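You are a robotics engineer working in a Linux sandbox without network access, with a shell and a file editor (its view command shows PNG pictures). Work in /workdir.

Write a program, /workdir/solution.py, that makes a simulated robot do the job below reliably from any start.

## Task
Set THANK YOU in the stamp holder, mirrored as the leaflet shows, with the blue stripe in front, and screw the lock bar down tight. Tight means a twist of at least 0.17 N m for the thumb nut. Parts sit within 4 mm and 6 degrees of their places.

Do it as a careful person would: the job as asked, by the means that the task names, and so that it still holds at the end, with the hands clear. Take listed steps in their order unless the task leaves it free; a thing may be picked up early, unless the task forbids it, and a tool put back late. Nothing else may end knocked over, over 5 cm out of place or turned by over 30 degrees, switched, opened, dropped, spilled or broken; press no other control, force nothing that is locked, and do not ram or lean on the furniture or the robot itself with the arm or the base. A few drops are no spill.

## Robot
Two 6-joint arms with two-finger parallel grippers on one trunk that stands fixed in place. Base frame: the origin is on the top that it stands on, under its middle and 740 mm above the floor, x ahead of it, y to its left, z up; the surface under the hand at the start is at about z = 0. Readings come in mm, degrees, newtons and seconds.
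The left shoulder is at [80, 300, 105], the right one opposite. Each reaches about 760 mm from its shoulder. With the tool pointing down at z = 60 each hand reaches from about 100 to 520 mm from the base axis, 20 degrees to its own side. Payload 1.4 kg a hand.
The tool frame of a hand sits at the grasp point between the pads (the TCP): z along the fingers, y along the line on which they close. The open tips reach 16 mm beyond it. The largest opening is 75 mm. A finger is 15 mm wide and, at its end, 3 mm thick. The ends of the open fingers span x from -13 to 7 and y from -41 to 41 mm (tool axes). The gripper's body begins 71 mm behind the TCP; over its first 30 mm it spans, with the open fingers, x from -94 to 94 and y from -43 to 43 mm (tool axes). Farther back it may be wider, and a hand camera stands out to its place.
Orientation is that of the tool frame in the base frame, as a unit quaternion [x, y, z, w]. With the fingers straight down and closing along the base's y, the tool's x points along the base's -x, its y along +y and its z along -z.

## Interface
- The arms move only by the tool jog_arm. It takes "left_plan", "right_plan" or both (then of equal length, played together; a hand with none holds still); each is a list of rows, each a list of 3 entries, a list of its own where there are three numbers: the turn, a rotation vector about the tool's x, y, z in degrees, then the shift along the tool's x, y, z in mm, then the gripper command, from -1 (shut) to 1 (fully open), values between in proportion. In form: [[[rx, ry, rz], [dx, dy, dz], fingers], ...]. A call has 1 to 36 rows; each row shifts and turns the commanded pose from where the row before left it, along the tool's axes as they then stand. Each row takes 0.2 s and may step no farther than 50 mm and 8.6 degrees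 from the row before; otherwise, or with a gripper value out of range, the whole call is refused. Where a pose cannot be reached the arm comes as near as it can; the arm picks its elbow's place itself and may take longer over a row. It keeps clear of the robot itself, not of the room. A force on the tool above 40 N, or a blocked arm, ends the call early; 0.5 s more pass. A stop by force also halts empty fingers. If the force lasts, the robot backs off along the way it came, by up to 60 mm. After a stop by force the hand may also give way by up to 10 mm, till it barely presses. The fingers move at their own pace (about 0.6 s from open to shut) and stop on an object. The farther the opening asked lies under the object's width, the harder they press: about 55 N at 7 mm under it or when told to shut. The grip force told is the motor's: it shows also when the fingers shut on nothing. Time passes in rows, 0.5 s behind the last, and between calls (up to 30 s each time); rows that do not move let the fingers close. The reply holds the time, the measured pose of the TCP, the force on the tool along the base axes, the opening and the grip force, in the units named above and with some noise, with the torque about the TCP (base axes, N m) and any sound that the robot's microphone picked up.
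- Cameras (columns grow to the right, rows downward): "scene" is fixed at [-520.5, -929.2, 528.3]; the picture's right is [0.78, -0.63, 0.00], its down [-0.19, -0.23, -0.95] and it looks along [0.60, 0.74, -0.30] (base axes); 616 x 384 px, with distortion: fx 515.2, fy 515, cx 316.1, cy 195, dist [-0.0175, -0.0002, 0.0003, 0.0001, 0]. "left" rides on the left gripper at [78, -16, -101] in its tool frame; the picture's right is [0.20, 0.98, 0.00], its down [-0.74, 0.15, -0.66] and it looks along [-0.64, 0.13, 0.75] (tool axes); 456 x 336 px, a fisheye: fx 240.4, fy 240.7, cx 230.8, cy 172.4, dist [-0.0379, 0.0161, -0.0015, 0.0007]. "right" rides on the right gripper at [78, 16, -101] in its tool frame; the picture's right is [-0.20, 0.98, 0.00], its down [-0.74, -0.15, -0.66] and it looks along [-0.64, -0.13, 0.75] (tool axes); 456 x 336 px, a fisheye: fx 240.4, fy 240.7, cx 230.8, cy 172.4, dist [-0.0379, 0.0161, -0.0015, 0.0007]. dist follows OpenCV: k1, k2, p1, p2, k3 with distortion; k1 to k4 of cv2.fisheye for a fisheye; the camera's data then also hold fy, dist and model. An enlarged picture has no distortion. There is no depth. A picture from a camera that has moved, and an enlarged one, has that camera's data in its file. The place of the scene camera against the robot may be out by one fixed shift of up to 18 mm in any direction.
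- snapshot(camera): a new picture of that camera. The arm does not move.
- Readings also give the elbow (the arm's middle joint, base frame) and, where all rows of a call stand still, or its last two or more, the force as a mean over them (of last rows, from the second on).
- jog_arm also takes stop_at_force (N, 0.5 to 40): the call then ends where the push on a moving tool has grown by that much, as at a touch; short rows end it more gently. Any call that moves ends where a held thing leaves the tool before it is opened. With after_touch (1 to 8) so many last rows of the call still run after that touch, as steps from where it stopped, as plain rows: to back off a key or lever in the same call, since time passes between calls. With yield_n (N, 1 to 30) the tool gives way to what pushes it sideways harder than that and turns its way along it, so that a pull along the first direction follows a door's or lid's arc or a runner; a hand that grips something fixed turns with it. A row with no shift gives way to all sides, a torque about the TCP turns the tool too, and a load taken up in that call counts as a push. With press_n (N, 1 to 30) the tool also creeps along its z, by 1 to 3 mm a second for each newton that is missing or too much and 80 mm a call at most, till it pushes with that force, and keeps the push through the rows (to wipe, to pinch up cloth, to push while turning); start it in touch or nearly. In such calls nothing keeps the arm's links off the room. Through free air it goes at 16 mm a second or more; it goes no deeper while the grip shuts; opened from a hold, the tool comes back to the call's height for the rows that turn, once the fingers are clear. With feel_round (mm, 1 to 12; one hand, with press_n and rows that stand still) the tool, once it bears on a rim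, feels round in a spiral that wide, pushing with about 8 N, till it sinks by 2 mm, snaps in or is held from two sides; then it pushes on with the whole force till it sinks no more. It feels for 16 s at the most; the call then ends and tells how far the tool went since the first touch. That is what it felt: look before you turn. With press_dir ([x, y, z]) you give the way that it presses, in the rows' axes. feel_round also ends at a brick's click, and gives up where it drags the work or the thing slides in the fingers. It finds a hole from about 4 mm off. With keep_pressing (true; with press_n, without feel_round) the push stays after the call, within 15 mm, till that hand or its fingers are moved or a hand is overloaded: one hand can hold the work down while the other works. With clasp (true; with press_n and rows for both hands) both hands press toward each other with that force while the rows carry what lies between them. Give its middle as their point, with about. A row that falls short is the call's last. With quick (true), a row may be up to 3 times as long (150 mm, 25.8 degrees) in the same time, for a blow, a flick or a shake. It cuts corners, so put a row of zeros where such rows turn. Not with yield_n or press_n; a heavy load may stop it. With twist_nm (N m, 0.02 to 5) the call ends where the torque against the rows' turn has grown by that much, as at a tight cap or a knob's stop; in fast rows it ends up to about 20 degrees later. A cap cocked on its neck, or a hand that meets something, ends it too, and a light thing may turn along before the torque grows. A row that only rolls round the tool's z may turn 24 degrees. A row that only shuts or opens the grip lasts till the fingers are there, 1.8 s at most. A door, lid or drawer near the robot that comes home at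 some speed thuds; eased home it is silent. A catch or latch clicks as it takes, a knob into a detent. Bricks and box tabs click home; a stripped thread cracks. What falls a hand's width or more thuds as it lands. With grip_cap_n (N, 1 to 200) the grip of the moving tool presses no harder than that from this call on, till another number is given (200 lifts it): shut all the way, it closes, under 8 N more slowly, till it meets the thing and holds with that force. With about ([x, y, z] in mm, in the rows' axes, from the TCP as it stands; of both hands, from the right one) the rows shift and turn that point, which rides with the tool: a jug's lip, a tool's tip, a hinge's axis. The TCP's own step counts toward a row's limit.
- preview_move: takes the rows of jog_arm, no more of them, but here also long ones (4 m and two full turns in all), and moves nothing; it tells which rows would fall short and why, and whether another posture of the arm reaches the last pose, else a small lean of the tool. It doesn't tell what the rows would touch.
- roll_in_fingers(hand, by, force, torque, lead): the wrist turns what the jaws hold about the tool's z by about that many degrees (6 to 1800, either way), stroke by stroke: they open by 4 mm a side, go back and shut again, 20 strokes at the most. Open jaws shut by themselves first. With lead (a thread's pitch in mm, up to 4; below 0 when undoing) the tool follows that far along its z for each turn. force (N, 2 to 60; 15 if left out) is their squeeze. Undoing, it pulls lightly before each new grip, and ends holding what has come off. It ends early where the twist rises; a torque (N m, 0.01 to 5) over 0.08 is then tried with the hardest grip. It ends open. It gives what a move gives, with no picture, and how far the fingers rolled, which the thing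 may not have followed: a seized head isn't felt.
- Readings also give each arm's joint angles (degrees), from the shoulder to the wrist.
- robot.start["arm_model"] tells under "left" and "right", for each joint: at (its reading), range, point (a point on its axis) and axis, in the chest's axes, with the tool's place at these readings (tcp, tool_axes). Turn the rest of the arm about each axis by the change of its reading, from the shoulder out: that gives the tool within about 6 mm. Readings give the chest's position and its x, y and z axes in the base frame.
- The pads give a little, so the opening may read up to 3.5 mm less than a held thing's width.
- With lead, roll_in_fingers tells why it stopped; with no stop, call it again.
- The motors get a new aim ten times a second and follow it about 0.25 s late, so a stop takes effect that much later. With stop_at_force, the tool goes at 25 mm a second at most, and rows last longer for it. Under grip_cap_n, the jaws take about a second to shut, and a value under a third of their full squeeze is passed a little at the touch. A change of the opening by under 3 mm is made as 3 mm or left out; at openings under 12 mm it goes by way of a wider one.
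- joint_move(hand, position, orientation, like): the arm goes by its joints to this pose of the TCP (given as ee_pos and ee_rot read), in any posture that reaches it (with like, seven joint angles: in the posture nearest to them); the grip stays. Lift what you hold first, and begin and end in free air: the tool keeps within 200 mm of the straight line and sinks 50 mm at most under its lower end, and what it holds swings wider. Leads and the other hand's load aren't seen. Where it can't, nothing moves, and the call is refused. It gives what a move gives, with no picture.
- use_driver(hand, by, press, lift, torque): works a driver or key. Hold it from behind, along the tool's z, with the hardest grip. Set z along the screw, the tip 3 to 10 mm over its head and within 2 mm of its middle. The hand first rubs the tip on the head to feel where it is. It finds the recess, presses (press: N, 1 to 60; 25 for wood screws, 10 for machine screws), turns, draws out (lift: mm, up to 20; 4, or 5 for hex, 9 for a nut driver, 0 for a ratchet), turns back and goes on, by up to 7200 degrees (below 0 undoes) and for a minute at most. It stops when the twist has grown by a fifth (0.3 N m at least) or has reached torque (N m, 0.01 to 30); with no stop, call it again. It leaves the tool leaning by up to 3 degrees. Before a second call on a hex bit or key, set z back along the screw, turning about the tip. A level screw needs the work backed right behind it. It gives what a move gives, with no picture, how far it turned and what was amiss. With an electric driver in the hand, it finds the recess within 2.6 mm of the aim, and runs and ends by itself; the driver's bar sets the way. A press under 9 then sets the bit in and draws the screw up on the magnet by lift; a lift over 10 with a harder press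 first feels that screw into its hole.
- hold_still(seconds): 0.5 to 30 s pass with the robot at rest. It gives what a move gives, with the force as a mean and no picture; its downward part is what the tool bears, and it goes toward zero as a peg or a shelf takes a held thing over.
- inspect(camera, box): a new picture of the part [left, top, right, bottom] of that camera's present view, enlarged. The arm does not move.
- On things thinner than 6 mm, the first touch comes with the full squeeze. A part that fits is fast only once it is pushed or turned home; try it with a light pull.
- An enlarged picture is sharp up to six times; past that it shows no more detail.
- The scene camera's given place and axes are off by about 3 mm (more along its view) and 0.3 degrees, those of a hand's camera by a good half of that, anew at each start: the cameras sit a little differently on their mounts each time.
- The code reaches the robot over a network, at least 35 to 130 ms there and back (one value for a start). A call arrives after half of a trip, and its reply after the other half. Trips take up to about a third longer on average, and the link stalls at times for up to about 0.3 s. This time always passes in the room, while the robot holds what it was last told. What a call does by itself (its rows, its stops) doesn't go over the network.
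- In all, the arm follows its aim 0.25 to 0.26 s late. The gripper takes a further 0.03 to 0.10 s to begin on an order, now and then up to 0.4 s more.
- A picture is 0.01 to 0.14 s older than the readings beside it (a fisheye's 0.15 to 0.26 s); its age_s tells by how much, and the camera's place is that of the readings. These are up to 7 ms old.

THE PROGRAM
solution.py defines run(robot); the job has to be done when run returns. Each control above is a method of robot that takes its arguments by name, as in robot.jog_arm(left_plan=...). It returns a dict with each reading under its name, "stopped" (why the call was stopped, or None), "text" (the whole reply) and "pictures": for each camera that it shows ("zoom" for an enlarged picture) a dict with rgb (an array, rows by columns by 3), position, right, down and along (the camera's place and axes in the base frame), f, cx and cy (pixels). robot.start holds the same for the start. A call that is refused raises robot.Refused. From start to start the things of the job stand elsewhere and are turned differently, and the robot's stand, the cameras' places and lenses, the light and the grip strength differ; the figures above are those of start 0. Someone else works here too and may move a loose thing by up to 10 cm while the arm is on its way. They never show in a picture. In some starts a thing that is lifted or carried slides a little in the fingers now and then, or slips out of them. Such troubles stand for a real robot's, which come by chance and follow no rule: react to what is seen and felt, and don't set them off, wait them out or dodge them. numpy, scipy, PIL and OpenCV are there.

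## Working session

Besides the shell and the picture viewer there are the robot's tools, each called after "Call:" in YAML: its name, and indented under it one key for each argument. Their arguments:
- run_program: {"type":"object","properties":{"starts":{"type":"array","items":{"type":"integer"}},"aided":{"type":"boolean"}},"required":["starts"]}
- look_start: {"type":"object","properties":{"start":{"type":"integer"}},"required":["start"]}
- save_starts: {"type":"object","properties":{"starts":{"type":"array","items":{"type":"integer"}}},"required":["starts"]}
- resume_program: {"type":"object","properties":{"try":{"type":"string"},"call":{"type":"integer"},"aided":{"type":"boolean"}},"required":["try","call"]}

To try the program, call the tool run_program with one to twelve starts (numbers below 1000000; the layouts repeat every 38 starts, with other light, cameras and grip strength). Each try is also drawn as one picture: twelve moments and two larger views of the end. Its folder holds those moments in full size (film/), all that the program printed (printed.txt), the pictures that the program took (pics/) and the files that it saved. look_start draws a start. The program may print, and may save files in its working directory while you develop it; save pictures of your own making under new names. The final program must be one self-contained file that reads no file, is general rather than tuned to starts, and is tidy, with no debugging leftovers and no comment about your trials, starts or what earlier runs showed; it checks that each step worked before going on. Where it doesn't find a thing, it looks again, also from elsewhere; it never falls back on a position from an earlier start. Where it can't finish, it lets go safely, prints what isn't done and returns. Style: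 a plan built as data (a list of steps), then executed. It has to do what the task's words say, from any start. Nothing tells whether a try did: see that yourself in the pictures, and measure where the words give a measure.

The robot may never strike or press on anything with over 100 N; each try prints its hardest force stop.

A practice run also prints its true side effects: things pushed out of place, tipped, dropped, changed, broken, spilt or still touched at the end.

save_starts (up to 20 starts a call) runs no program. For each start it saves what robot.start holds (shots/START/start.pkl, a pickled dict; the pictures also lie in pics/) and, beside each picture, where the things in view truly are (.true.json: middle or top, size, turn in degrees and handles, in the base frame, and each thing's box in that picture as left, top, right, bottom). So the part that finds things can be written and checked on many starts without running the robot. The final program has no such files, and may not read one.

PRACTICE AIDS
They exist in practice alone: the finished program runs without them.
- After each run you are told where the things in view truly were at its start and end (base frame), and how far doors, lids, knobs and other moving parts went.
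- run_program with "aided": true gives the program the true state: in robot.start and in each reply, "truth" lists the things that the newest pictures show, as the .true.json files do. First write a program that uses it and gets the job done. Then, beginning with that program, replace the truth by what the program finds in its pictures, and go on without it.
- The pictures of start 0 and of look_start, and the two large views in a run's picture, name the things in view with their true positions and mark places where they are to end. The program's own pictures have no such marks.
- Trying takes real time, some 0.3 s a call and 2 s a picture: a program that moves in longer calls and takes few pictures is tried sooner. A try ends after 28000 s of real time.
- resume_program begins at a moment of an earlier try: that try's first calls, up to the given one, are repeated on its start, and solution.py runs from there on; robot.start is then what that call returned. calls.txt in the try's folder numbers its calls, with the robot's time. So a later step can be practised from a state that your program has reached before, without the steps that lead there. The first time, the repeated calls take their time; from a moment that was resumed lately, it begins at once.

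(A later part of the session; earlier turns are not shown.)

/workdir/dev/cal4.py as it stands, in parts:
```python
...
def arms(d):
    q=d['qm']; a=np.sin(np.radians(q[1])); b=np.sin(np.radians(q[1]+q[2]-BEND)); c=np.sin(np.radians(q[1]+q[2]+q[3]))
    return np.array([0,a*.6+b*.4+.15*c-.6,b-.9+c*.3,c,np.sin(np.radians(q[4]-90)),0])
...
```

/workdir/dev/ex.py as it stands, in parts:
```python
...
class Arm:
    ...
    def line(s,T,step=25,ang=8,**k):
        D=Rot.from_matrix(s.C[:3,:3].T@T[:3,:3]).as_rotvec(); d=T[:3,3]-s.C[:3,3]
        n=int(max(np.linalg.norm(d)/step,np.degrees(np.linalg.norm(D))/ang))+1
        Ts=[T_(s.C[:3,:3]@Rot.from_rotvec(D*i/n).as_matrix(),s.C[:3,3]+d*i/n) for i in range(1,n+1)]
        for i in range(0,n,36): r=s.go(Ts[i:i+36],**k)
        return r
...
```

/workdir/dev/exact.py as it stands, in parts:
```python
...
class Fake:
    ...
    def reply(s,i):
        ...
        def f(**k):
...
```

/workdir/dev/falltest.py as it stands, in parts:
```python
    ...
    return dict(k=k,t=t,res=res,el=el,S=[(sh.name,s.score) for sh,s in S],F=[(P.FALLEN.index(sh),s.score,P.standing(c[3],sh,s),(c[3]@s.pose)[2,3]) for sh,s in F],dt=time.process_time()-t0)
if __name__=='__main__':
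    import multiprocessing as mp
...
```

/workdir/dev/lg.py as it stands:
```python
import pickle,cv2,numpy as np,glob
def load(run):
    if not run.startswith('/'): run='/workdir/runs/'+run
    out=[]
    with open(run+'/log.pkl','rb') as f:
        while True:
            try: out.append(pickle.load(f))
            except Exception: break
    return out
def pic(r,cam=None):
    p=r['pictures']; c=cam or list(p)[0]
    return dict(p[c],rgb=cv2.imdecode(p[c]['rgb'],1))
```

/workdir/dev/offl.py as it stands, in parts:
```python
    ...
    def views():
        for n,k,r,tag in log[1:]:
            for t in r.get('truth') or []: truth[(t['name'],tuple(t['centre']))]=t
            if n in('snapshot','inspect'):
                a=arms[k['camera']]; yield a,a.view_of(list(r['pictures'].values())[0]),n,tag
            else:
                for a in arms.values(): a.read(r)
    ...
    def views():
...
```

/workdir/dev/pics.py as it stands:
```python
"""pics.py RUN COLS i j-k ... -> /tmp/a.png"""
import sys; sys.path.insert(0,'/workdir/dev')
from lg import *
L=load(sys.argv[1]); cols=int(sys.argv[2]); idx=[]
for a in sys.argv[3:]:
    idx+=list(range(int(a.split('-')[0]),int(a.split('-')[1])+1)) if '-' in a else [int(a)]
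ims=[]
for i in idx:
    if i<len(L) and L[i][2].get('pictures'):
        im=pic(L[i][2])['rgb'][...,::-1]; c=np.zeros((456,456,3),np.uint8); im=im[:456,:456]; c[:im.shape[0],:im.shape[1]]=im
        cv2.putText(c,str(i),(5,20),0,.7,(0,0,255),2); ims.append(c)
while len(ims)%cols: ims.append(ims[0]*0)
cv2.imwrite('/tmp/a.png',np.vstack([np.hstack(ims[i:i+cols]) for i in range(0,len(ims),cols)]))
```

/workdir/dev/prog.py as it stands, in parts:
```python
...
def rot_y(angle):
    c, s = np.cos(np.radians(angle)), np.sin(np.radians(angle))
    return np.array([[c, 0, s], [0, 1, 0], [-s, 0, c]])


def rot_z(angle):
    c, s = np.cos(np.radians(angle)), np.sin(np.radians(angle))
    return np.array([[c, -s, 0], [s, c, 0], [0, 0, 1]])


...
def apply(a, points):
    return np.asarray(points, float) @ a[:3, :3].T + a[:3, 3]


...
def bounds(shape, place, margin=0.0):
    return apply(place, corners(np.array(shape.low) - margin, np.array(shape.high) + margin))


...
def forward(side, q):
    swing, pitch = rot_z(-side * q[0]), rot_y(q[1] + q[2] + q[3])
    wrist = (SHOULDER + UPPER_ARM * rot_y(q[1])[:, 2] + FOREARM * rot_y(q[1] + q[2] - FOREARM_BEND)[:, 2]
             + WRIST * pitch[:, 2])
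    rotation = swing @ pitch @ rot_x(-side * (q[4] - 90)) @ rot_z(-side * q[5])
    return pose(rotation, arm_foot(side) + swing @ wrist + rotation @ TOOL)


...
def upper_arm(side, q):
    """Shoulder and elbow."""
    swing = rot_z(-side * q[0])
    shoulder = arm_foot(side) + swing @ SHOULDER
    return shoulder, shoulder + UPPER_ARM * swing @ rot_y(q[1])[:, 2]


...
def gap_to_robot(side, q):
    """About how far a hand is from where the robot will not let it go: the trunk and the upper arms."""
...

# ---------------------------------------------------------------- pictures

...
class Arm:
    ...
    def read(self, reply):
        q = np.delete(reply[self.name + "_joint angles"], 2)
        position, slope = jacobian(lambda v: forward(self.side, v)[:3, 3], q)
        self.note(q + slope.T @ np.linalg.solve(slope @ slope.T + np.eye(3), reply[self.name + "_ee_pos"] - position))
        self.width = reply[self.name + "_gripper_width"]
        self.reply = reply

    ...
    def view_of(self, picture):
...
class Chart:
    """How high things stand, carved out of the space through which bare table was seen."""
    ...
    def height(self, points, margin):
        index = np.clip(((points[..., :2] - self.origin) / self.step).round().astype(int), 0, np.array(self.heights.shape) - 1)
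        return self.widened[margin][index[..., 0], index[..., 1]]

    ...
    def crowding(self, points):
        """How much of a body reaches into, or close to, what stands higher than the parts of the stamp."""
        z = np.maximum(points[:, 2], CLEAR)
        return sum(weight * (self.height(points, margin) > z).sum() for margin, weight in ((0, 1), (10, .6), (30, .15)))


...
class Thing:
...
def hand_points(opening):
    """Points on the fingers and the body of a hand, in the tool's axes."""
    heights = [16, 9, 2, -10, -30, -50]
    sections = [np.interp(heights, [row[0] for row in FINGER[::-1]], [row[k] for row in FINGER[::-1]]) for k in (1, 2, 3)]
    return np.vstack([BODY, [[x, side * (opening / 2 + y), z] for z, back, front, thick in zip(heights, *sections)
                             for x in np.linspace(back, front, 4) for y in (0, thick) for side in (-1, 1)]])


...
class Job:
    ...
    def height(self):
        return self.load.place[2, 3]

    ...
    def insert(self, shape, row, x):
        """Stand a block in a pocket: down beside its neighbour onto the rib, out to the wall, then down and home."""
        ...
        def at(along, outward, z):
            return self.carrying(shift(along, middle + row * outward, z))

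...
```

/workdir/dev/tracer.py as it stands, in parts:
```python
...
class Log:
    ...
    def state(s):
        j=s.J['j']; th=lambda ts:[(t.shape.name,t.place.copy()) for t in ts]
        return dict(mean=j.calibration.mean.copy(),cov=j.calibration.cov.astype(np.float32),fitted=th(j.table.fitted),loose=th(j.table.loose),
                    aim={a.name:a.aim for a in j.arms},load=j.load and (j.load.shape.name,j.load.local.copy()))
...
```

```bash
cd /workdir && grep -v -E "^ *[0-9]+ +[0-9]+ +(holder|load|at|measure|slid|find_holder)" runs/039_start7/out.txt | cut -c1-210 | uniq | sed -n 1,140p
```

```text
   0    0 ===== raise the arms
   5   12 ===== find the parts
 114  122 ===== measure the arms against the holder
 144  174 ===== turn the blue stripe to the front
 144  174 ===== put the lock bar on
 144  174 move bar left turn 0 lean 20 sway 0 (445 -36 -79) -> (341 -4 -97) effort 0.4 last
 156  198  took w16.5 [ 0.1 -0.3 -0.2  0.2  0.   2.5]
DROPPING bar (-50, 0, 0) [458.  -32.4  97.8]
TRUTH [('lock bar', array([437., -48.,   6.]), 103, 0)]
put the lock bar on: it slipped out
 162  210 RECOVER
 164  212 SEARCH bar [448.6 -31.8]
 174  229 move bar right turn 180 lean 10 sway 0 (435 -51 -77) -> (341 -4 -97) effort 0.3 last
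TRUTH [('lock bar', array([ 462., -132.,    6.]), 104, 0)]
 179  234 NOT THERE bar
 179  234 SEARCH bar [434.6 -50.9]
 186  242 move bar right turn 180 lean 10 sway 0 (460 -134 103) -> (341 -4 -97) effort 0.1 last
 197  262  took w16.5 [ 0.2  0.1  0.2 -0.1  0.  -1.2]
 209  292   rubbed tcp z 60.6 TRUE bar[1 -0 43 y0 t0]
 213  298 ===== get the lock bar down onto the rib
 213  298  stroke left (0, 0)
 223  326  bar down False TRUE bar[1 -0 36 y0 t0]
 223  326  stroke right (180, 180)
 236  362   rubbed tcp z 34.1 TRUE bar[1 -0 30 y0 t0]
 238  365  worked 73.0 TRUE bar[1 -0 24 y0 t0]
 238  365  stroke left (0, 0)
 249  395  bar down True TRUE bar[1 -0 24 y0 t0]
 249  395 ===== put the right nut on
 249  395 move nut right turn 0 lean 0 sway 0 (127 22 -0) -> (332 -74 -72) effort 0.0 last
 265  427  took w23.3 [-0.1  0.1 -0.  -0.1 -0.  -0.4]
DROPPING nut (-55, 0, 0) [129.2  40.4  78.3]
TRUTH [('thumb nut', array([238.,  48.,   7.]), 99, 0), ('thumb nut', array([123.,  20.,   7.]), -180, 0)]
put the right nut on: it slipped out
 270  439 RECOVER
 272  441 SEARCH nut [127.2  24.7]
 274  441 move nut right turn 0 lean 0 sway 0 (121 20 60) -> (332 -74 -72) effort 0.0 last
 283  457  took w23.8 [ 0.   0.  -0.  -0.   0.  -0.4]
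DROPPING nut (-55, 0, 0) [109.8  29.2  92. ]
TRUTH [('thumb nut', array([238.,  48.,   7.]), 99, 0), ('thumb nut', array([239., -42.,   7.]), -60, 180)]
put the right nut on: it slipped out
 288  469 RECOVER
 290  471 SEARCH nut [119.8  20.2]
 292  471   fallen fallen nut 13 (236 -44 -0) 0.53 1.00 z-1.2
TRUTH [('thumb nut', array([238.,  48.,   7.]), 99, 0), ('thumb nut', array([239., -42.,   7.]), -60, 180)]
 294  471 move nut right turn 0 lean 0 sway 0 (235 48 -0) -> (332 -74 -72) effort 0.0 last
 303  488  took w23.3 [-0.1  0.2 -0.  -0.8 -0.  -1.2]
 314  500   part Stud 0.71 1.00 s1.2 [-0.1 -0.  -0.  -0.9  0.1  3.4] True TRUE 
 316  510   rubbed tcp z 58.3 TRUE 
 321  517   part Nut 0.71 1.00 s0.5 [-0.   0.   0.  -0.5 -0.3  0.8] True TRUE 
 321  517 ===== put the left nut on
 321  517 move fallen nut right turn 180 lean 42 sway 0 (236 -44 -120) -> (235 -100 0) effort 4.9 last
   #333 jog_arm: stopped in row 1 (right hand): the force on the tool passed its limit at 40 N (the readings are from after the stop); the commanded pose is now the measured one
put the left nut on: stopped in row 1 (right hand): the force on the tool passed its limit at 40 N (the readings are from after the stop); the commanded pose is now the measured one
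 333  538 RECOVER
 337  544 move fallen nut left turn 180 lean 42 sway 0 (236 -45 91) -> (235 -100 0) effort 4.9 last
 346  561 NOT THERE fallen nut
 346  561 SEARCH nut [235.6 -44.7]
 358  582   fallen fallen nut 13 (243 -34 -0) 0.55 1.00 z-0.2
TRUTH [('thumb nut', array([238.,  48.,   7.]), 99, 0), ('thumb nut', array([239., -42.,   7.]), -60, 180)]
 358  582 move fallen nut left turn 180 lean 42 sway 0 (243 -34 90) -> (235 -100 0) effort 8.9 last
 367  600 NOT THERE fallen nut
 367  600 SEARCH nut [243.2 -34.2]
 377  619   fallen fallen nut 13 (243 -34 0) 0.56 1.00 z0.5
TRUTH [('thumb nut', array([238.,  48.,   7.]), 99, 0), ('thumb nut', array([239., -42.,   7.]), -60, 180)]
 377  619 move fallen nut right turn 0 lean -20 sway 0 (243 -35 90) -> (435 -225 90) effort 5.3 DETOUR
 389  641  took w23.1 [-0.   0.1 -0.1 -0.1 -0.  -0.4]
 403  664  set down (435 -225 90) tilt 0
 403  664 move fallen nut right turn 0 lean -34 sway 0 (434 -225 120) -> (360 -150 0) effort 1.9 last
put the left nut on: the fingers did not get round it
 413  679 RECOVER
 415  683 move fallen nut left turn 180 lean 42 sway 0 (435 -225 117) -> (360 -150 0) effort 6.5 last
 426  705 NOT THERE fallen nut
 426  705 SEARCH nut [ 434.5 -224.5]
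 428  705   fallen fallen nut 13 (390 -251 -21) 0.63 1.00 z2.0
TRUTH [('thumb nut', array([333., -72.,  42.]), 28, 0), ('thumb nut', array([ 389., -247.,    7.]), -141, 180)]
 444  729 move nut right turn 180 lean 20 sway 0 (388 -250 120) -> (350 64 -97) effort 0.5 last
put the left nut on: the grip missed it
 455  749 RECOVER
 459  756 move nut right turn 180 lean 10 sway 0 (388 -248 120) -> (350 64 -122) effort 1.7 last
 465  762   fallen fallen nut 13 (393 -254 -0) 0.63 1.00 z0.0
TRUTH [('thumb nut', array([333., -72.,  42.]), 28, 0), ('thumb nut', array([ 394., -251.,    7.]), -153, 180)]
 465  762 NOT THERE nut
 465  762 SEARCH nut [ 388.5 -248.3]
TRUTH [('thumb nut', array([333., -72.,  42.]), 28, 0), ('thumb nut', array([ 394., -251.,    7.]), -153, 180)]
 487  781 move fallen nut right turn 0 lean -34 sway 0 (393 -254 90) -> (360 -150 0) effort 3.4 last
put the left nut on: the fingers did not get round it
 498  801 RECOVER
 500  804 move fallen nut right turn 0 lean -30 sway 0 (393 -252 118) -> (360 -150 -90) effort 4.8 DETOUR
 512  822  took w23.8 [ 0.1  0.   0.2 -0.2  0.  -0.5]
 526  851  set down (360 -150 -90) tilt 0
 526  851 move fallen nut right turn 0 lean -34 sway 0 (360 -151 -61) -> (360 -150 0) effort 1.9 last
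TRUTH [('thumb nut', array([333., -72.,  42.]), 28, 0), ('thumb nut', array([ 361., -147.,    7.]), -2, 180)]
   #532 jog_arm: the right forearm leant on something, up to 22 N | stopped in row 4 (right hand): the arm was blocked; the commanded pose is now the measured one
put the left nut on: stopped in row 4 (right hand): the arm was blocked; the commanded pose is now the measured one
 532  857 RECOVER
 535  861 move fallen nut left turn 180 lean 42 sway 0 (362 -150 179) -> (260 -125 0) effort 4.9 last
 544  881   fallen fallen nut 13 (360 -146 0) 0.65 1.00 z0.1
TRUTH [('thumb nut', array([333., -72.,  42.]), 28, 0), ('thumb nut', array([ 361., -147.,    7.]), -2, 180)]
 550  896  took w23.8 [ 0.1 -0.1  0.1  0.2  0.   0.5]
 562  921  set down (260 -125 0) tilt 74
 562  921 SEARCH nut [ 260. -125.]
 564  921   fallen fallen nut 25 (253 -128 -1) 0.66 1.00 z0.5
TRUTH [('thumb nut', array([333., -72.,  42.]), 28, 0), ('thumb nut', array([ 252., -126.,   13.]), 89, 90)]
 565  921 move fallen nut right turn 0 lean 0 sway 0 (254 -128 -1) -> (335 -125 -60) effort 0.0 DETOUR
 576  944   fallen fallen nut 25 (255 -127 -1) 0.64 1.00 z0.3
TRUTH [('thumb nut', array([333., -72.,  42.]), 28, 0), ('thumb nut', array([ 252., -126.,   13.]), 89, 90)]
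 581  955  took w23.5 [ 0.   0.2 -0.2  0.1  0.  -0.3]
   #582 jog_arm: stopped in row 7 (right hand): the held thing left the tool; the commanded pose is now the measured one
put the left nut on: stopped in row 7 (right hand): the held thing left the tool; the commanded pose is now the measured one
 582  957 RECOVER
 587  965 ===== take the hands away
 587  965 RECOVER
finished
END clock 977 calls 593 pics 195 cpu 65 mem 268
```

```bash
cd /workdir && python dev/chartv.py 039_start7 039_start12 039_start1; cat dev/parts/30_shapes.py | sed -n 60,208p
```

```text
        return np.vstack(flanks + [shoulder[abs(shoulder[:, 6:9] @ toward + .3) < .35],
                                   round_edge((0, 0, 0), self.tip_radius, 1, FOLD, 24)])


HOLDER, STUD = Holder(), Stud()

# The middle lines of each letter's strokes, as seen on its block from above.
RING = [(5.6 * np.cos(t), 7.1 * np.sin(t)) for t in np.linspace(0, 2 * np.pi, 25)]
BOWL = [(5.5 * np.cos(t), -1.8 - 5.4 * np.sin(t)) for t in np.linspace(0, np.pi, 13)]
STROKES = {
    "T": [[(-7, 7), (7, 7)], [(0, 7), (0, -8.5)]],
    "H": [[(-5.5, -8.5), (-5.5, 8.5)], [(5.5, -8.5), (5.5, 8.5)], [(-5.5, 0), (5.5, 0)]],
    "A": [[(-6.1, -8.1), (0, 8.1), (6.1, -8.1)], [(-4, -3.2), (4, -3.2)]],
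    "N": [[(-5.7, -8.5), (-5.7, 8.5)], [(5.7, -8.5), (5.7, 8.5)], [(-5.3, -7.7), (5.3, 7.7)]],
    "K": [[(5.7, -8.5), (5.7, 8.5)], [(-6.1, 7.7), (4.8, -1.9)], [(-6.1, -7.7), (1.2, 1.2)]],
    "Y": [[(0, -8.5), (0, -.7)], [(-6.2, 7.6), (0, -.7), (6.2, 7.6)]],
    "O": [RING + RING[1:2]],
    "U": [[(5.5, 8.5)] + BOWL + [(-5.5, 8.5)]],
    "V": [[(-6.1, 8.1), (0, -8.1), (6.1, 8.1)]],
    "E": [[(5.4, -8.5), (5.4, 8.5)], [(-5.6, 7), (5.4, 7)], [(-4.2, 0), (5.4, 0)], [(-5.6, -7), (5.4, -7)]],
    "L": [[(5.4, -8.5), (5.4, 8.5)], [(-5.8, -7), (5.4, -7)]],
}
STROKE_WIDTH = 3.0
SPARE_LETTERS = ("V", "E", "L")


def glyph_outlines(name):
    """Polygons that together cover a glyph."""
    if name == "heart":
        t = np.linspace(0, 2 * np.pi, 60)
        y = 13 * np.cos(t) - 5 * np.cos(2 * t) - 2 * np.cos(3 * t) - np.cos(4 * t)
        return [np.c_[7.8 * np.sin(t) ** 3, .495 * y + 1.2]]
    outlines = []
    for line in map(np.array, STROKES[name]):
        across = np.diff(line, axis=0)[:, ::-1] * (1.0, -1.0)
        across *= STROKE_WIDTH / 2 / norm(across, 1)[:, None]
        outlines += [np.array([a + n, b + n, b - n, a - n]) for a, b, n in zip(line, line[1:], across)]
        outlines += [np.array([p + m, p + n, p - m, p - n]) for p, m, n in zip(line[1:], across, across[1:])]
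    return outlines


class Block:
    """A wooden block with a raised glyph, upright toward +y; its origin is the middle of its foot."""
    rough, depth_error, turn_error = .2, .005, (.5, .5, .5)
    low, high = (-10, -12, 0), (10, 12, 30)
    relief = 33.0
    grips, grip_height, lean, sways = (0, 90, 180, 270), 23, 10, (0, -14, 14, -28, 28)
    raster, half = 10, 16

    def __init__(self, name):
        self.name = name
        self.turns = 2 if name in ("H", "N", "O") else 1
        self.mask = np.zeros((2 * self.half * self.raster + 1,) * 2, np.uint8)
        for outline in glyph_outlines(name):
            cv2.fillPoly(self.mask, [((outline + self.half) * self.raster).round().astype(np.int32)], 1)
        rim = np.vstack([c[::10, 0] for c in cv2.findContours(self.mask, cv2.RETR_LIST, cv2.CHAIN_APPROX_NONE)[0]])
        slope = np.dstack(np.gradient(cv2.GaussianBlur(self.mask.astype(np.float32), (0, 0), 5))[::-1])[rim[:, 1], rim[:, 0]]
        straight = norm(slope, 1) > .92 * np.median(norm(slope, 1))
        self.rim = rim[straight] / self.raster - self.half
        self.outward = -slope[straight] / norm(slope[straight], 1)[:, None]

    def inked(self, points):
        index = np.clip(((points + self.half) * self.raster).round().astype(int), 0, len(self.mask) - 1)
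        return self.mask[index[..., 1], index[..., 0]] > 0

    def edges(self, eye):
        edges = box_edges(self.low, self.high, eye, WOOD, FOLD, (1.2, 1.2, 1.2), .5)
        if eye[2] > self.relief + 5:
            facing = ((eye[:2] - self.rim) * self.outward).sum(1) > 0
            z = np.where(facing, self.high[2], self.relief)
            run = (eye[:2] - self.rim) / (eye[2] - z)[:, None]
            heights = np.linspace(self.high[2], self.relief, 6)[:, None] - z
            clear = ~self.inked(self.rim + .5 * self.outward + heights[..., None] * run).any(0)
            outward = np.c_[self.outward, np.zeros(len(z))]
            edges.append(edge_points(np.c_[self.rim, z], np.cross((0, 0, 1), outward), outward, INK)[clear])
        return np.vstack(edges)


class Bar:
    """The lock bar, with its length along x."""
    name, turns = "bar", 2
    rough, depth_error, turn_error = .2, .012, (2.5, 1, .2)
    low, high = (-82.2, -8.75, 0), (82.2, 8.75, 12)
    hole = 3.75
    grips, grip_height, lean, sways = (0,), 12.5, 5, (0,)

    def edges(self, eye):
        return np.vstack(box_edges(self.low, self.high, eye, INK, None, (5, .8, 1.5), .7)
                         + [round_edge((s * STUD_X, 0, self.high[2]), self.hole, 1, INK, 32) for s in (-1, 1)])


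class Nut:
    """A knurled thumb nut."""
    name, turns = "nut", 12
    rough, depth_error, turn_error = .4, .01, (2, 2, 1000)
    low, high = (-12.5, -12.5, 0), (12.5, 12.5, 13)
    radius, hole, boss, boss_radius = 12.2, 3.2, 3.9, 6.8
    grips, grip_height, lean, sways = (0,), 11.5, 0, (0, -10, 10)

    def edges(self, eye):
        edges = drum_edges(self.radius, (self.boss, self.high[2]), eye, BRASS, 48)
        if eye[2] < self.boss + .25 * norm(eye):
            edges += drum_edges(self.boss_radius, (0, self.boss), eye, BRASS if eye[2] > -.5 * norm(eye) else FOLD, 48)[:-1]
        if abs(eye[2] - self.boss) > .15 * norm(eye):
            edges.append(round_edge((0, 0, self.high[2] * (eye[2] > 0)), self.hole, 1, FOLD, 20))
        return np.vstack(edges)


class Wood:
    """The body of a block as a plain box, whatever its glyph; on a side, the glyph is at its +x end."""
    name = "block"

    def __init__(self, length, width, top, bottom=0):
        self.low, self.high = (-length / 2, -width / 2, bottom), (length / 2, width / 2, top)

    def edges(self, eye):
        return np.vstack(box_edges(self.low, self.high, eye, WOOD, FOLD, (1.2, 1.2, 5), .5))


class Fallen:
    """A shape that is not on its foot, but has the pose lying.

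    Turned by tip and let go, it drops onto its foot, or onto a side if it was upside down.
    """
    rough, depth_error, turn_error = .25, .005, (1, 1, 1)
    lean, sways = 0, (0, -14, 14)

    def __init__(self, shape, lying, grip_height, turns=1, grips=(0, 180), tip=rot_y(-74), tipping_leans=(34, 42)):
        self.shape, self.lying, self.name = shape, lying, "fallen " + shape.name
        self.grip_height, self.turns, self.grips, self.tipping_leans = grip_height, turns, grips, tipping_leans
        self.low, self.high = (tuple(end(bounds(shape, lying), 0)) for end in (np.min, np.max))
        self.tipped = shift(z=-bounds(self, pose(tip))[:, 2].min()) @ pose(tip)

    def edges(self, eye):
        edges = self.shape.edges(apply(inv(self.lying), eye))
        edges[:, :9] = (edges[:, :9].reshape(-1, 3) @ self.lying[:3, :3].T).reshape(-1, 9)
        edges[:, :3] += self.lying[:3, 3]
        return edges


BLOCKS = {name: Block(name) for name in list(STROKES) + ["heart"]}
BAR, NUT = Bar(), Nut()
FALLEN_BLOCKS = [Fallen(Wood(30, 24, 20), pose(), 12), Fallen(Wood(30, 20, 24), pose(), 16),
                 Fallen(Wood(20, 24, 33, 3), pose(), 25, 2, Block.grips)]
NUT_ON_RIM = Fallen(NUT, pose(rot_y(90), (-10, 0, NUT.radius)), 10)
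NUT_ON_HEAD = Fallen(NUT, pose(rot_y(180), (0, 0, NUT.high[2])), 8, 12, (0,))
BAR_ON_SIDE = Fallen(BAR, pose(rot_x(90), (0, 6, 8.75)), 17, 2, (0,), rot_x(48), (0, 10, -10))
ROUND = (NUT, NUT_ON_HEAD)
FALLEN = {BAR: [BAR_ON_SIDE], NUT: [NUT_ON_RIM, NUT_ON_HEAD]} | dict.fromkeys(BLOCKS.values(), FALLEN_BLOCKS)Traceback (most recent call last):
  File "/workdir/dev/chartv.py", line 41, in <module>
    cv2.imwrite('/tmp/a.png',np.vstack([draw(surveyed(r)[0]) for r in sys.argv[1:]]))
                                             ~~~~~~~~^^^
  File "/workdir/dev/chartv.py", line 29, in surveyed
    P.Chart=chart; j.unfold(); j.survey(); P.Chart=C; P.Arm.zoom=z
                               ~~~~~~~~^^
  File "/workdir/dev/prog.py", line 1851, in survey
    arm.follow([folded(swing + offset, glance)])
    ~~~~~~~~~~^^^^^^^^^^^^^^^^^^^^^^^^^^^^^^^^^^
  File "/workdir/dev/prog.py", line 1107, in follow
    self.send(aims + [aims[-1]] * 2 + [self.resting(points[-1], way[0])])
    ~~~~~~~~~^^^^^^^^^^^^^^^^^^^^^^^^^^^^^^^^^^^^^^^^^^^^^^^^^^^^^^^^^^^^
  File "/workdir/dev/prog.py", line 1096, in send
    self.jog(rows[k:k + CALL_ROWS], **options)
    ~~~~~~~~^^^^^^^^^^^^^^^^^^^^^^^^^^^^^^^^^^
  File "/workdir/dev/prog.py", line 1072, in jog
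    self.read(self.robot.jog_arm(**self.plan(rows), **options))
              ~~~~~~~~~~~~~~~~~~^^^^^^^^^^^^^^^^^^^^^^^^^^^^^^
  File "/workdir/dev/chartv.py", line 20, in f
    assert L[s.n][0]==name,(s.n,name,L[s.n][0])
           ^^^^^^^^^^^^^^^
AssertionError: (52, 'jog_arm', 'snapshot')
```

```bash
cd /workdir && cat > /tmp/t.py <<'E'
import sys,pickle,glob; sys.path.insert(0,'/workdir/dev')
from lg import *; import prog as P
ims=[]
for run in ('039_start7','039_start14','039_start12','039_start1'):
    try: h=pickle.load(open('runs/%s/state.pkl'%run,'rb'))[2]
    except Exception as e: print(run,e); continue
    im=cv2.applyColorMap(np.clip(h/300*255,0,255).astype(np.uint8),cv2.COLORMAP_JET); im=cv2.resize(im,None,fx=3,fy=3,interpolation=cv2.INTER_NEAREST)
    for x in range(0,700,100): im[(x+150)*3//10]=0
    im=np.ascontiguousarray(im[::-1,::-1]); f=cv2.imread(sorted(glob.glob('runs/%s/film/*'%run))[10 if run.endswith('t7') else 5]); f=cv2.resize(f,None,fx=285/f.shape[0],fy=285/f.shape[0])
    ims.append(np.hstack([im,f[:285,:456]]))
cv2.imwrite('/tmp/a.png',np.vstack(ims))
E
python /tmp/t.py
```

```text
039_start7 [Errno 2] No such file or directory: 'runs/039_start7/state.pkl'
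039_start14 [Errno 2] No such file or directory: 'runs/039_start14/state.pkl'
039_start12 [Errno 2] No such file or directory: 'runs/039_start12/state.pkl'
039_start1 [Errno 2] No such file or directory: 'runs/039_start1/state.pkl'Traceback (most recent call last):
  File "/tmp/t.py", line 11, in <module>
    cv2.imwrite('/tmp/a.png',np.vstack(ims))
                             ~~~~~~~~~^^^^^
    return _nx.concatenate(arrs, 0, dtype=dtype, casting=casting)
           ~~~~~~~~~~~~~~~^^^^^^^^^^^^^^^^^^^^^^^^^^^^^^^^^^^^^^^
ValueError: need at least one array to concatenate
```

View /tmp/a.png

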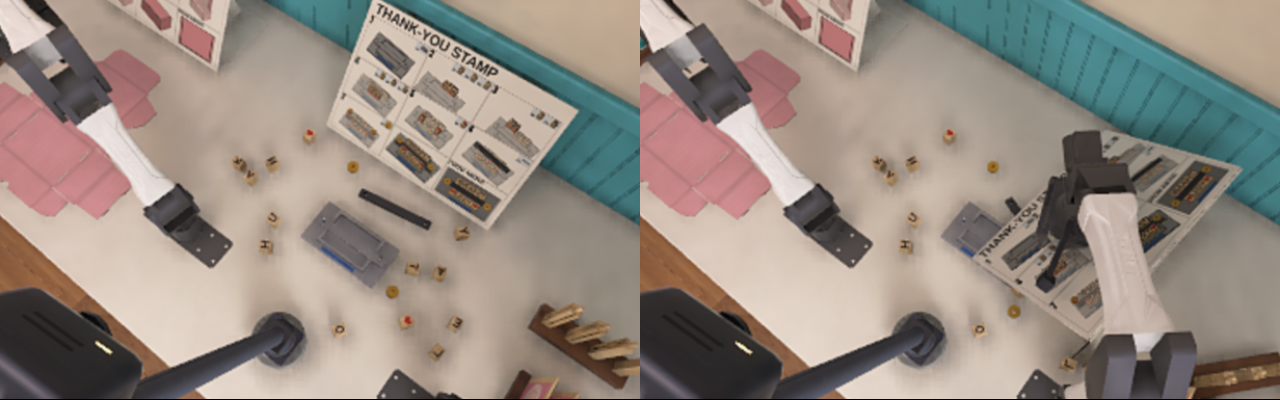

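```bash
cd /workdir && cat > dev/chartv.py <<'E'
"""chart of a logged run, rebuilt from its survey snapshots: chartv.py RUN... -> /tmp/a.png"""
import sys; sys.path.insert(0,'/workdir/dev')
from exact import *
import prog as P
def surveyed(run):
    R=Fake(run,None); L=R.L; snaps=[i for i,l in enumerate(L) if l[0]=='snapshot'][:16]
    after=next(i for i in range(snaps[-1],len(L)) if L[i][0]=='inspect' and L[i][3] and L[i][3]['loose'])
    j,arm,v,R,_=at(run,after,P); views=[]; j.calibration.moved=lambda *a:None
    for i in snaps:
        cam=L[i][1]['camera']; a=j.arms[cam=='right']; a.aim=L[i][3]['aim'][cam]
        k=max(k for k in range(i) if cam+'_gripper_width' in L[k][2]); a.read(L[k][2]); views.append(a.view_of(R.reply(i)['pictures'][cam]))
    low=[(t.shape,t.place) for t in j.table.loose]+[(P.HOLDER,j.holder)]
    j.table.chart=P.Chart(views,low); j.log=L
    return j,views,low
def draw(j,ch=None,k=4):
    h=(ch or j.table.chart).heights
    im=cv2.applyColorMap(np.clip(h/300*255,0,255).astype(np.uint8),cv2.COLORMAP_JET)
    im=cv2.resize(im,None,fx=k,fy=k,interpolation=cv2.INTER_NEAREST)
    px=lambda p:tuple((((p[:2]-P.Chart.origin)/10+.5)*k).astype(int)[::-1].tolist())
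    for t in j.table.loose+[P.Thing(P.HOLDER,j.holder)]:
        cv2.polylines(im,[np.array([px(p) for p in P.bounds(t.shape,t.place)[[0,2,6,4]]])],True,(255,255,255),1)
    for x in range(0,700,100): cv2.line(im,px(np.array([x,-900])),px(np.array([x,900])),(0,0,0),1)
    return np.ascontiguousarray(im[::-1,::-1][int(12*k):-int(10*k)])
if __name__=='__main__':
    ims=[]
    for r in sys.argv[1:]:
        im=draw(surveyed(r)[0]); f=cv2.imread(sorted(glob.glob('/workdir/runs/%s/film/*'%r))[5]); f=cv2.resize(f,(int(f.shape[1]*im.shape[0]/f.shape[0]),im.shape[0]))
        cv2.putText(im,r,(5,20),0,.6,(255,255,255),2); ims.append(np.hstack([im,f]))
    cv2.imwrite('/tmp/a.png',np.vstack(ims))
E
python dev/chartv.py 039_start7 039_start14 039_start12 039_start1
```

```text
(no output)
```

View /tmp/a.png

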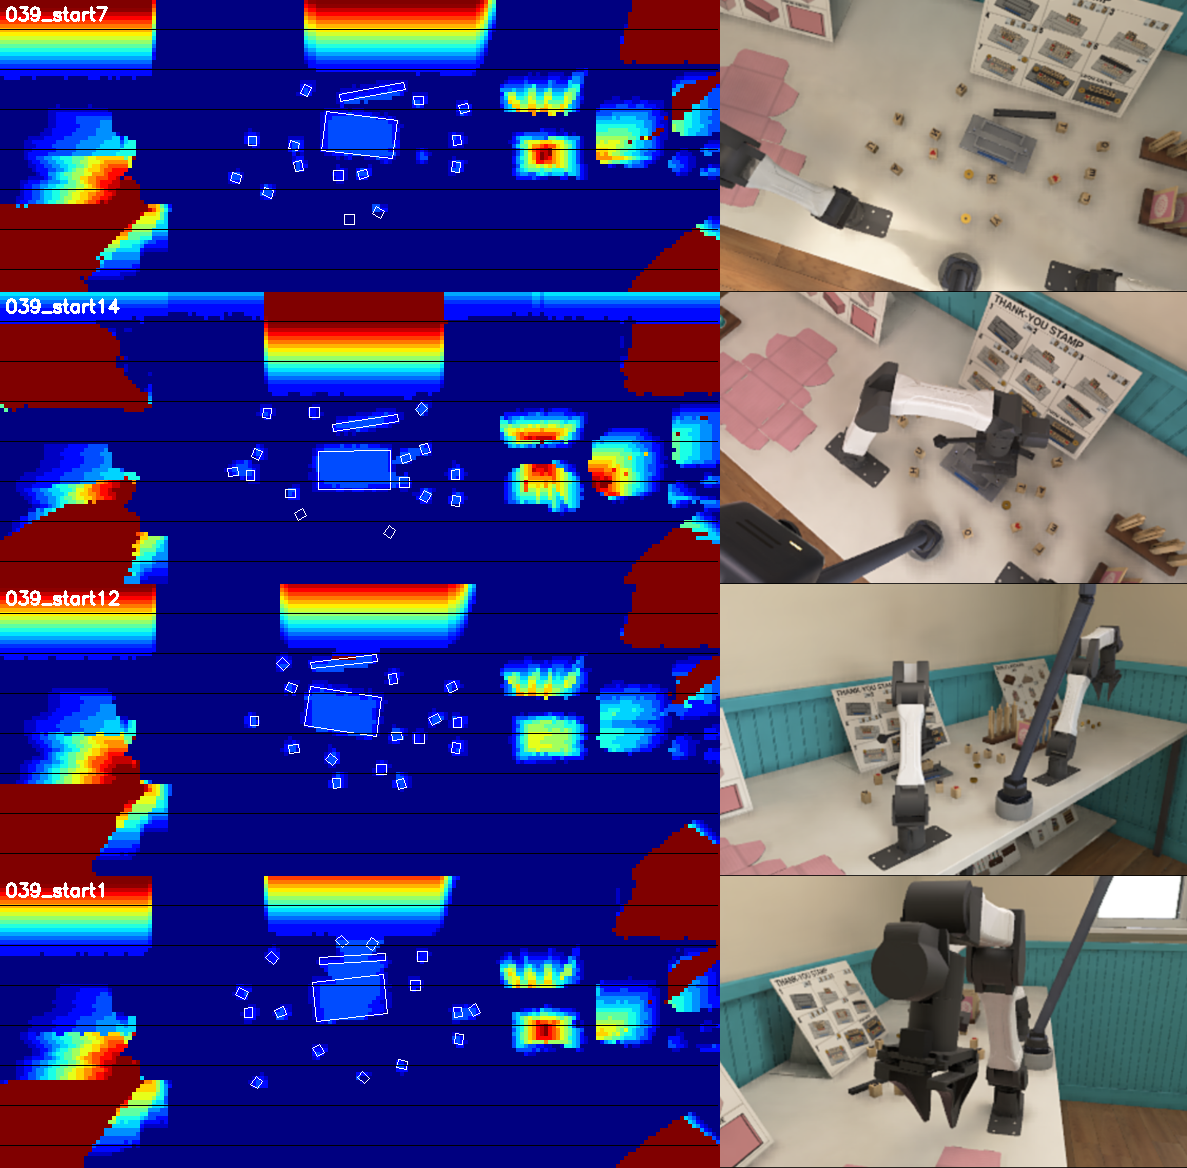

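```bash
cd /workdir && cat > /tmp/t.py <<'E'
import sys; sys.path.insert(0,'/workdir/dev')
from chartv import *
j,v,l=surveyed('039_start7'); L=j.log
for i in (529,532):
    q=np.delete(L[i][2]['right_joint angles'],2); T=P.forward(-1,q)
    sh,el=P.upper_arm(-1,q); w=el+P.FOREARM*P.rot_z(q[0])@P.rot_y(q[1]+q[2]-P.FOREARM_BEND)[:,2]
    print(q,T[:3,3],'elbow',el,'wrist',w,'wc',P.apply(T,(-44,0,-166)),'cam',P.apply(T,(78,16,-101)),P.gap_to_robot(-1,q))
    p=P.apply(T,P.hand_points(35)); print(j.table.chart.crowding(p))
    print(j.table.chart.height(np.array([w,P.apply(T,(-44,0,-166))]),0))
E
python /tmp/t.py; python dev/pics.py 039_start7 2 530 531; ls runs/039_start7/film
```

```text
[ 5.  29.3 90.6 76.6 58.6 63.8] [ 365.65 -152.41   83.21] elbow [ 208.63 -287.    335.23] wrist [ 450.01 -265.88  265.11] wc [ 428.95 -267.51  193.83] cam [ 381.08 -137.86  210.06] 154.23999999999998
0.0
[0. 0.]
[ 4.7 31.  93.8 71.3 58.6 63.4] [ 367.31 -154.05   58.33] elbow [ 215.45 -287.22  331.29] wrist [ 450.08 -267.93  240.73] wc [ 429.51 -269.41  169.31] cam [ 381.41 -139.83  185.38] 154.23999999999998
0.0
[0. 0.]
00_0s.png
01_41s.png
02_74s.png
03_103s.png
04_153s.png
05_220s.png
06_316s.png
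07_441s.png
08_612s.png
09_720s.png
10_847s.png
11_977s.png
```

View /tmp/a.png

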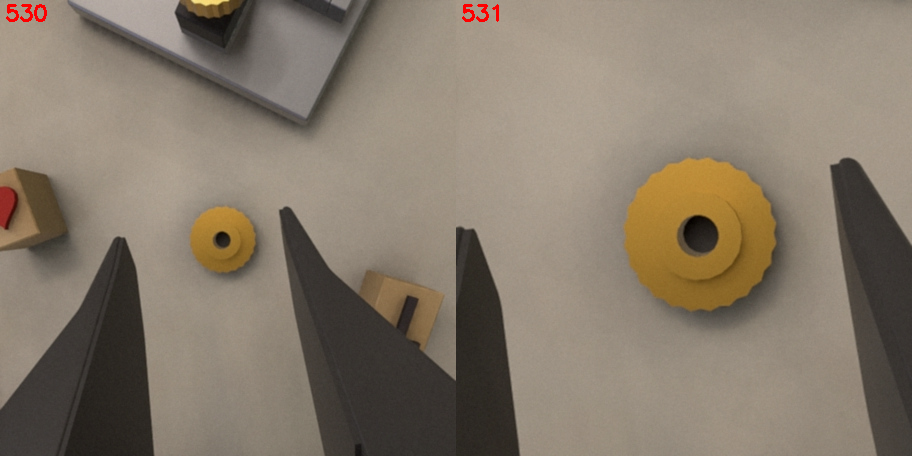

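```bash
cd /workdir && python - <<'E'
import cv2,numpy as np
ims=[cv2.resize(cv2.imread('/workdir/runs/039_start7/film/'+f),None,fx=1.2,fy=1.2,interpolation=cv2.INTER_CUBIC) for f in ('10_847s.png','11_977s.png')]
cv2.imwrite('/tmp/a.png',np.hstack(ims))
E
python - <<'E'
import json,glob
for f in sorted(glob.glob('/workdir/shots/7/pics/*scene*.true.json')):
    d=json.load(open(f))
    for t in (d if isinstance(d,list) else d.get('things',d)):
        if 'letter' not in t['name']: print(t['name'],t.get('centre'),t.get('size'))
E
```

```text
stamp holder [339.0, -2.0, 21.0] [180.0, 97.0, 42.0]
heart block [262.0, 149.0, 17.0] [20.0, 24.0, 33.0]
heart block [286.0, -162.0, 17.0] [20.0, 24.0, 33.0]
lock bar [446.0, -34.0, 6.0] [164.0, 18.0, 12.0]
thumb nut [238.0, 48.0, 7.0] [25.0, 25.0, 13.0]
thumb nut [130.0, 24.0, 7.0] [25.0, 25.0, 13.0]
lantern post [435.0, -383.0, 80.0] [18.0, 18.0, 149.0]
```

View /tmp/a.png

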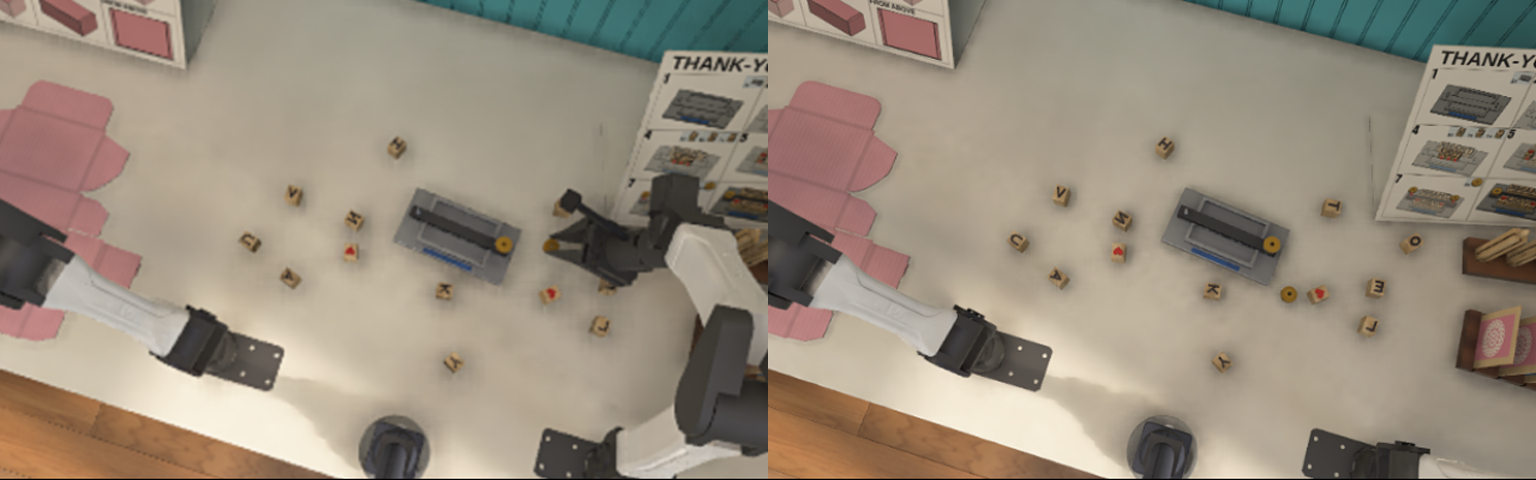

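```bash
cd /workdir && cat > dev/ends.py <<'E'
"""first and last film frame of runs, side by side: ends.py PREFIX -> /tmp/a.png"""
import sys,glob,cv2,numpy as np
runs=[r for a in sys.argv[1:] for r in sorted(glob.glob('/workdir/runs/%s'%(a if '_' in a else a+'_*')))]
ims=[]
for r in runs:
    fs=sorted(glob.glob(r+'/film/*')); a,b=[cv2.resize(cv2.imread(f),(400,250),interpolation=cv2.INTER_AREA) for f in (fs[0],fs[-1])]
    cv2.putText(a,r.split('/')[-1],(4,16),0,.55,(0,0,255),2); ims.append(np.hstack([a,b]))
ims+=[ims[0]*0]*(len(ims)%2)
cv2.imwrite('/tmp/a.png',np.vstack([np.hstack(ims[k:k+2]) for k in range(0,len(ims),2)]))
E
python dev/ends.py 039; cp /tmp/a.png /tmp/b.png; python - <<'E'
import cv2,numpy as np,glob
fs=sorted(glob.glob('/workdir/runs/039_start7/film/*'))[5:11]
ims=[cv2.resize(cv2.imread(f),(480,300),interpolation=cv2.INTER_AREA) for f in fs]
cv2.imwrite('/tmp/a.png',np.vstack([np.hstack(ims[:3]),np.hstack(ims[3:])]))
E
```

```text
(no output)
```

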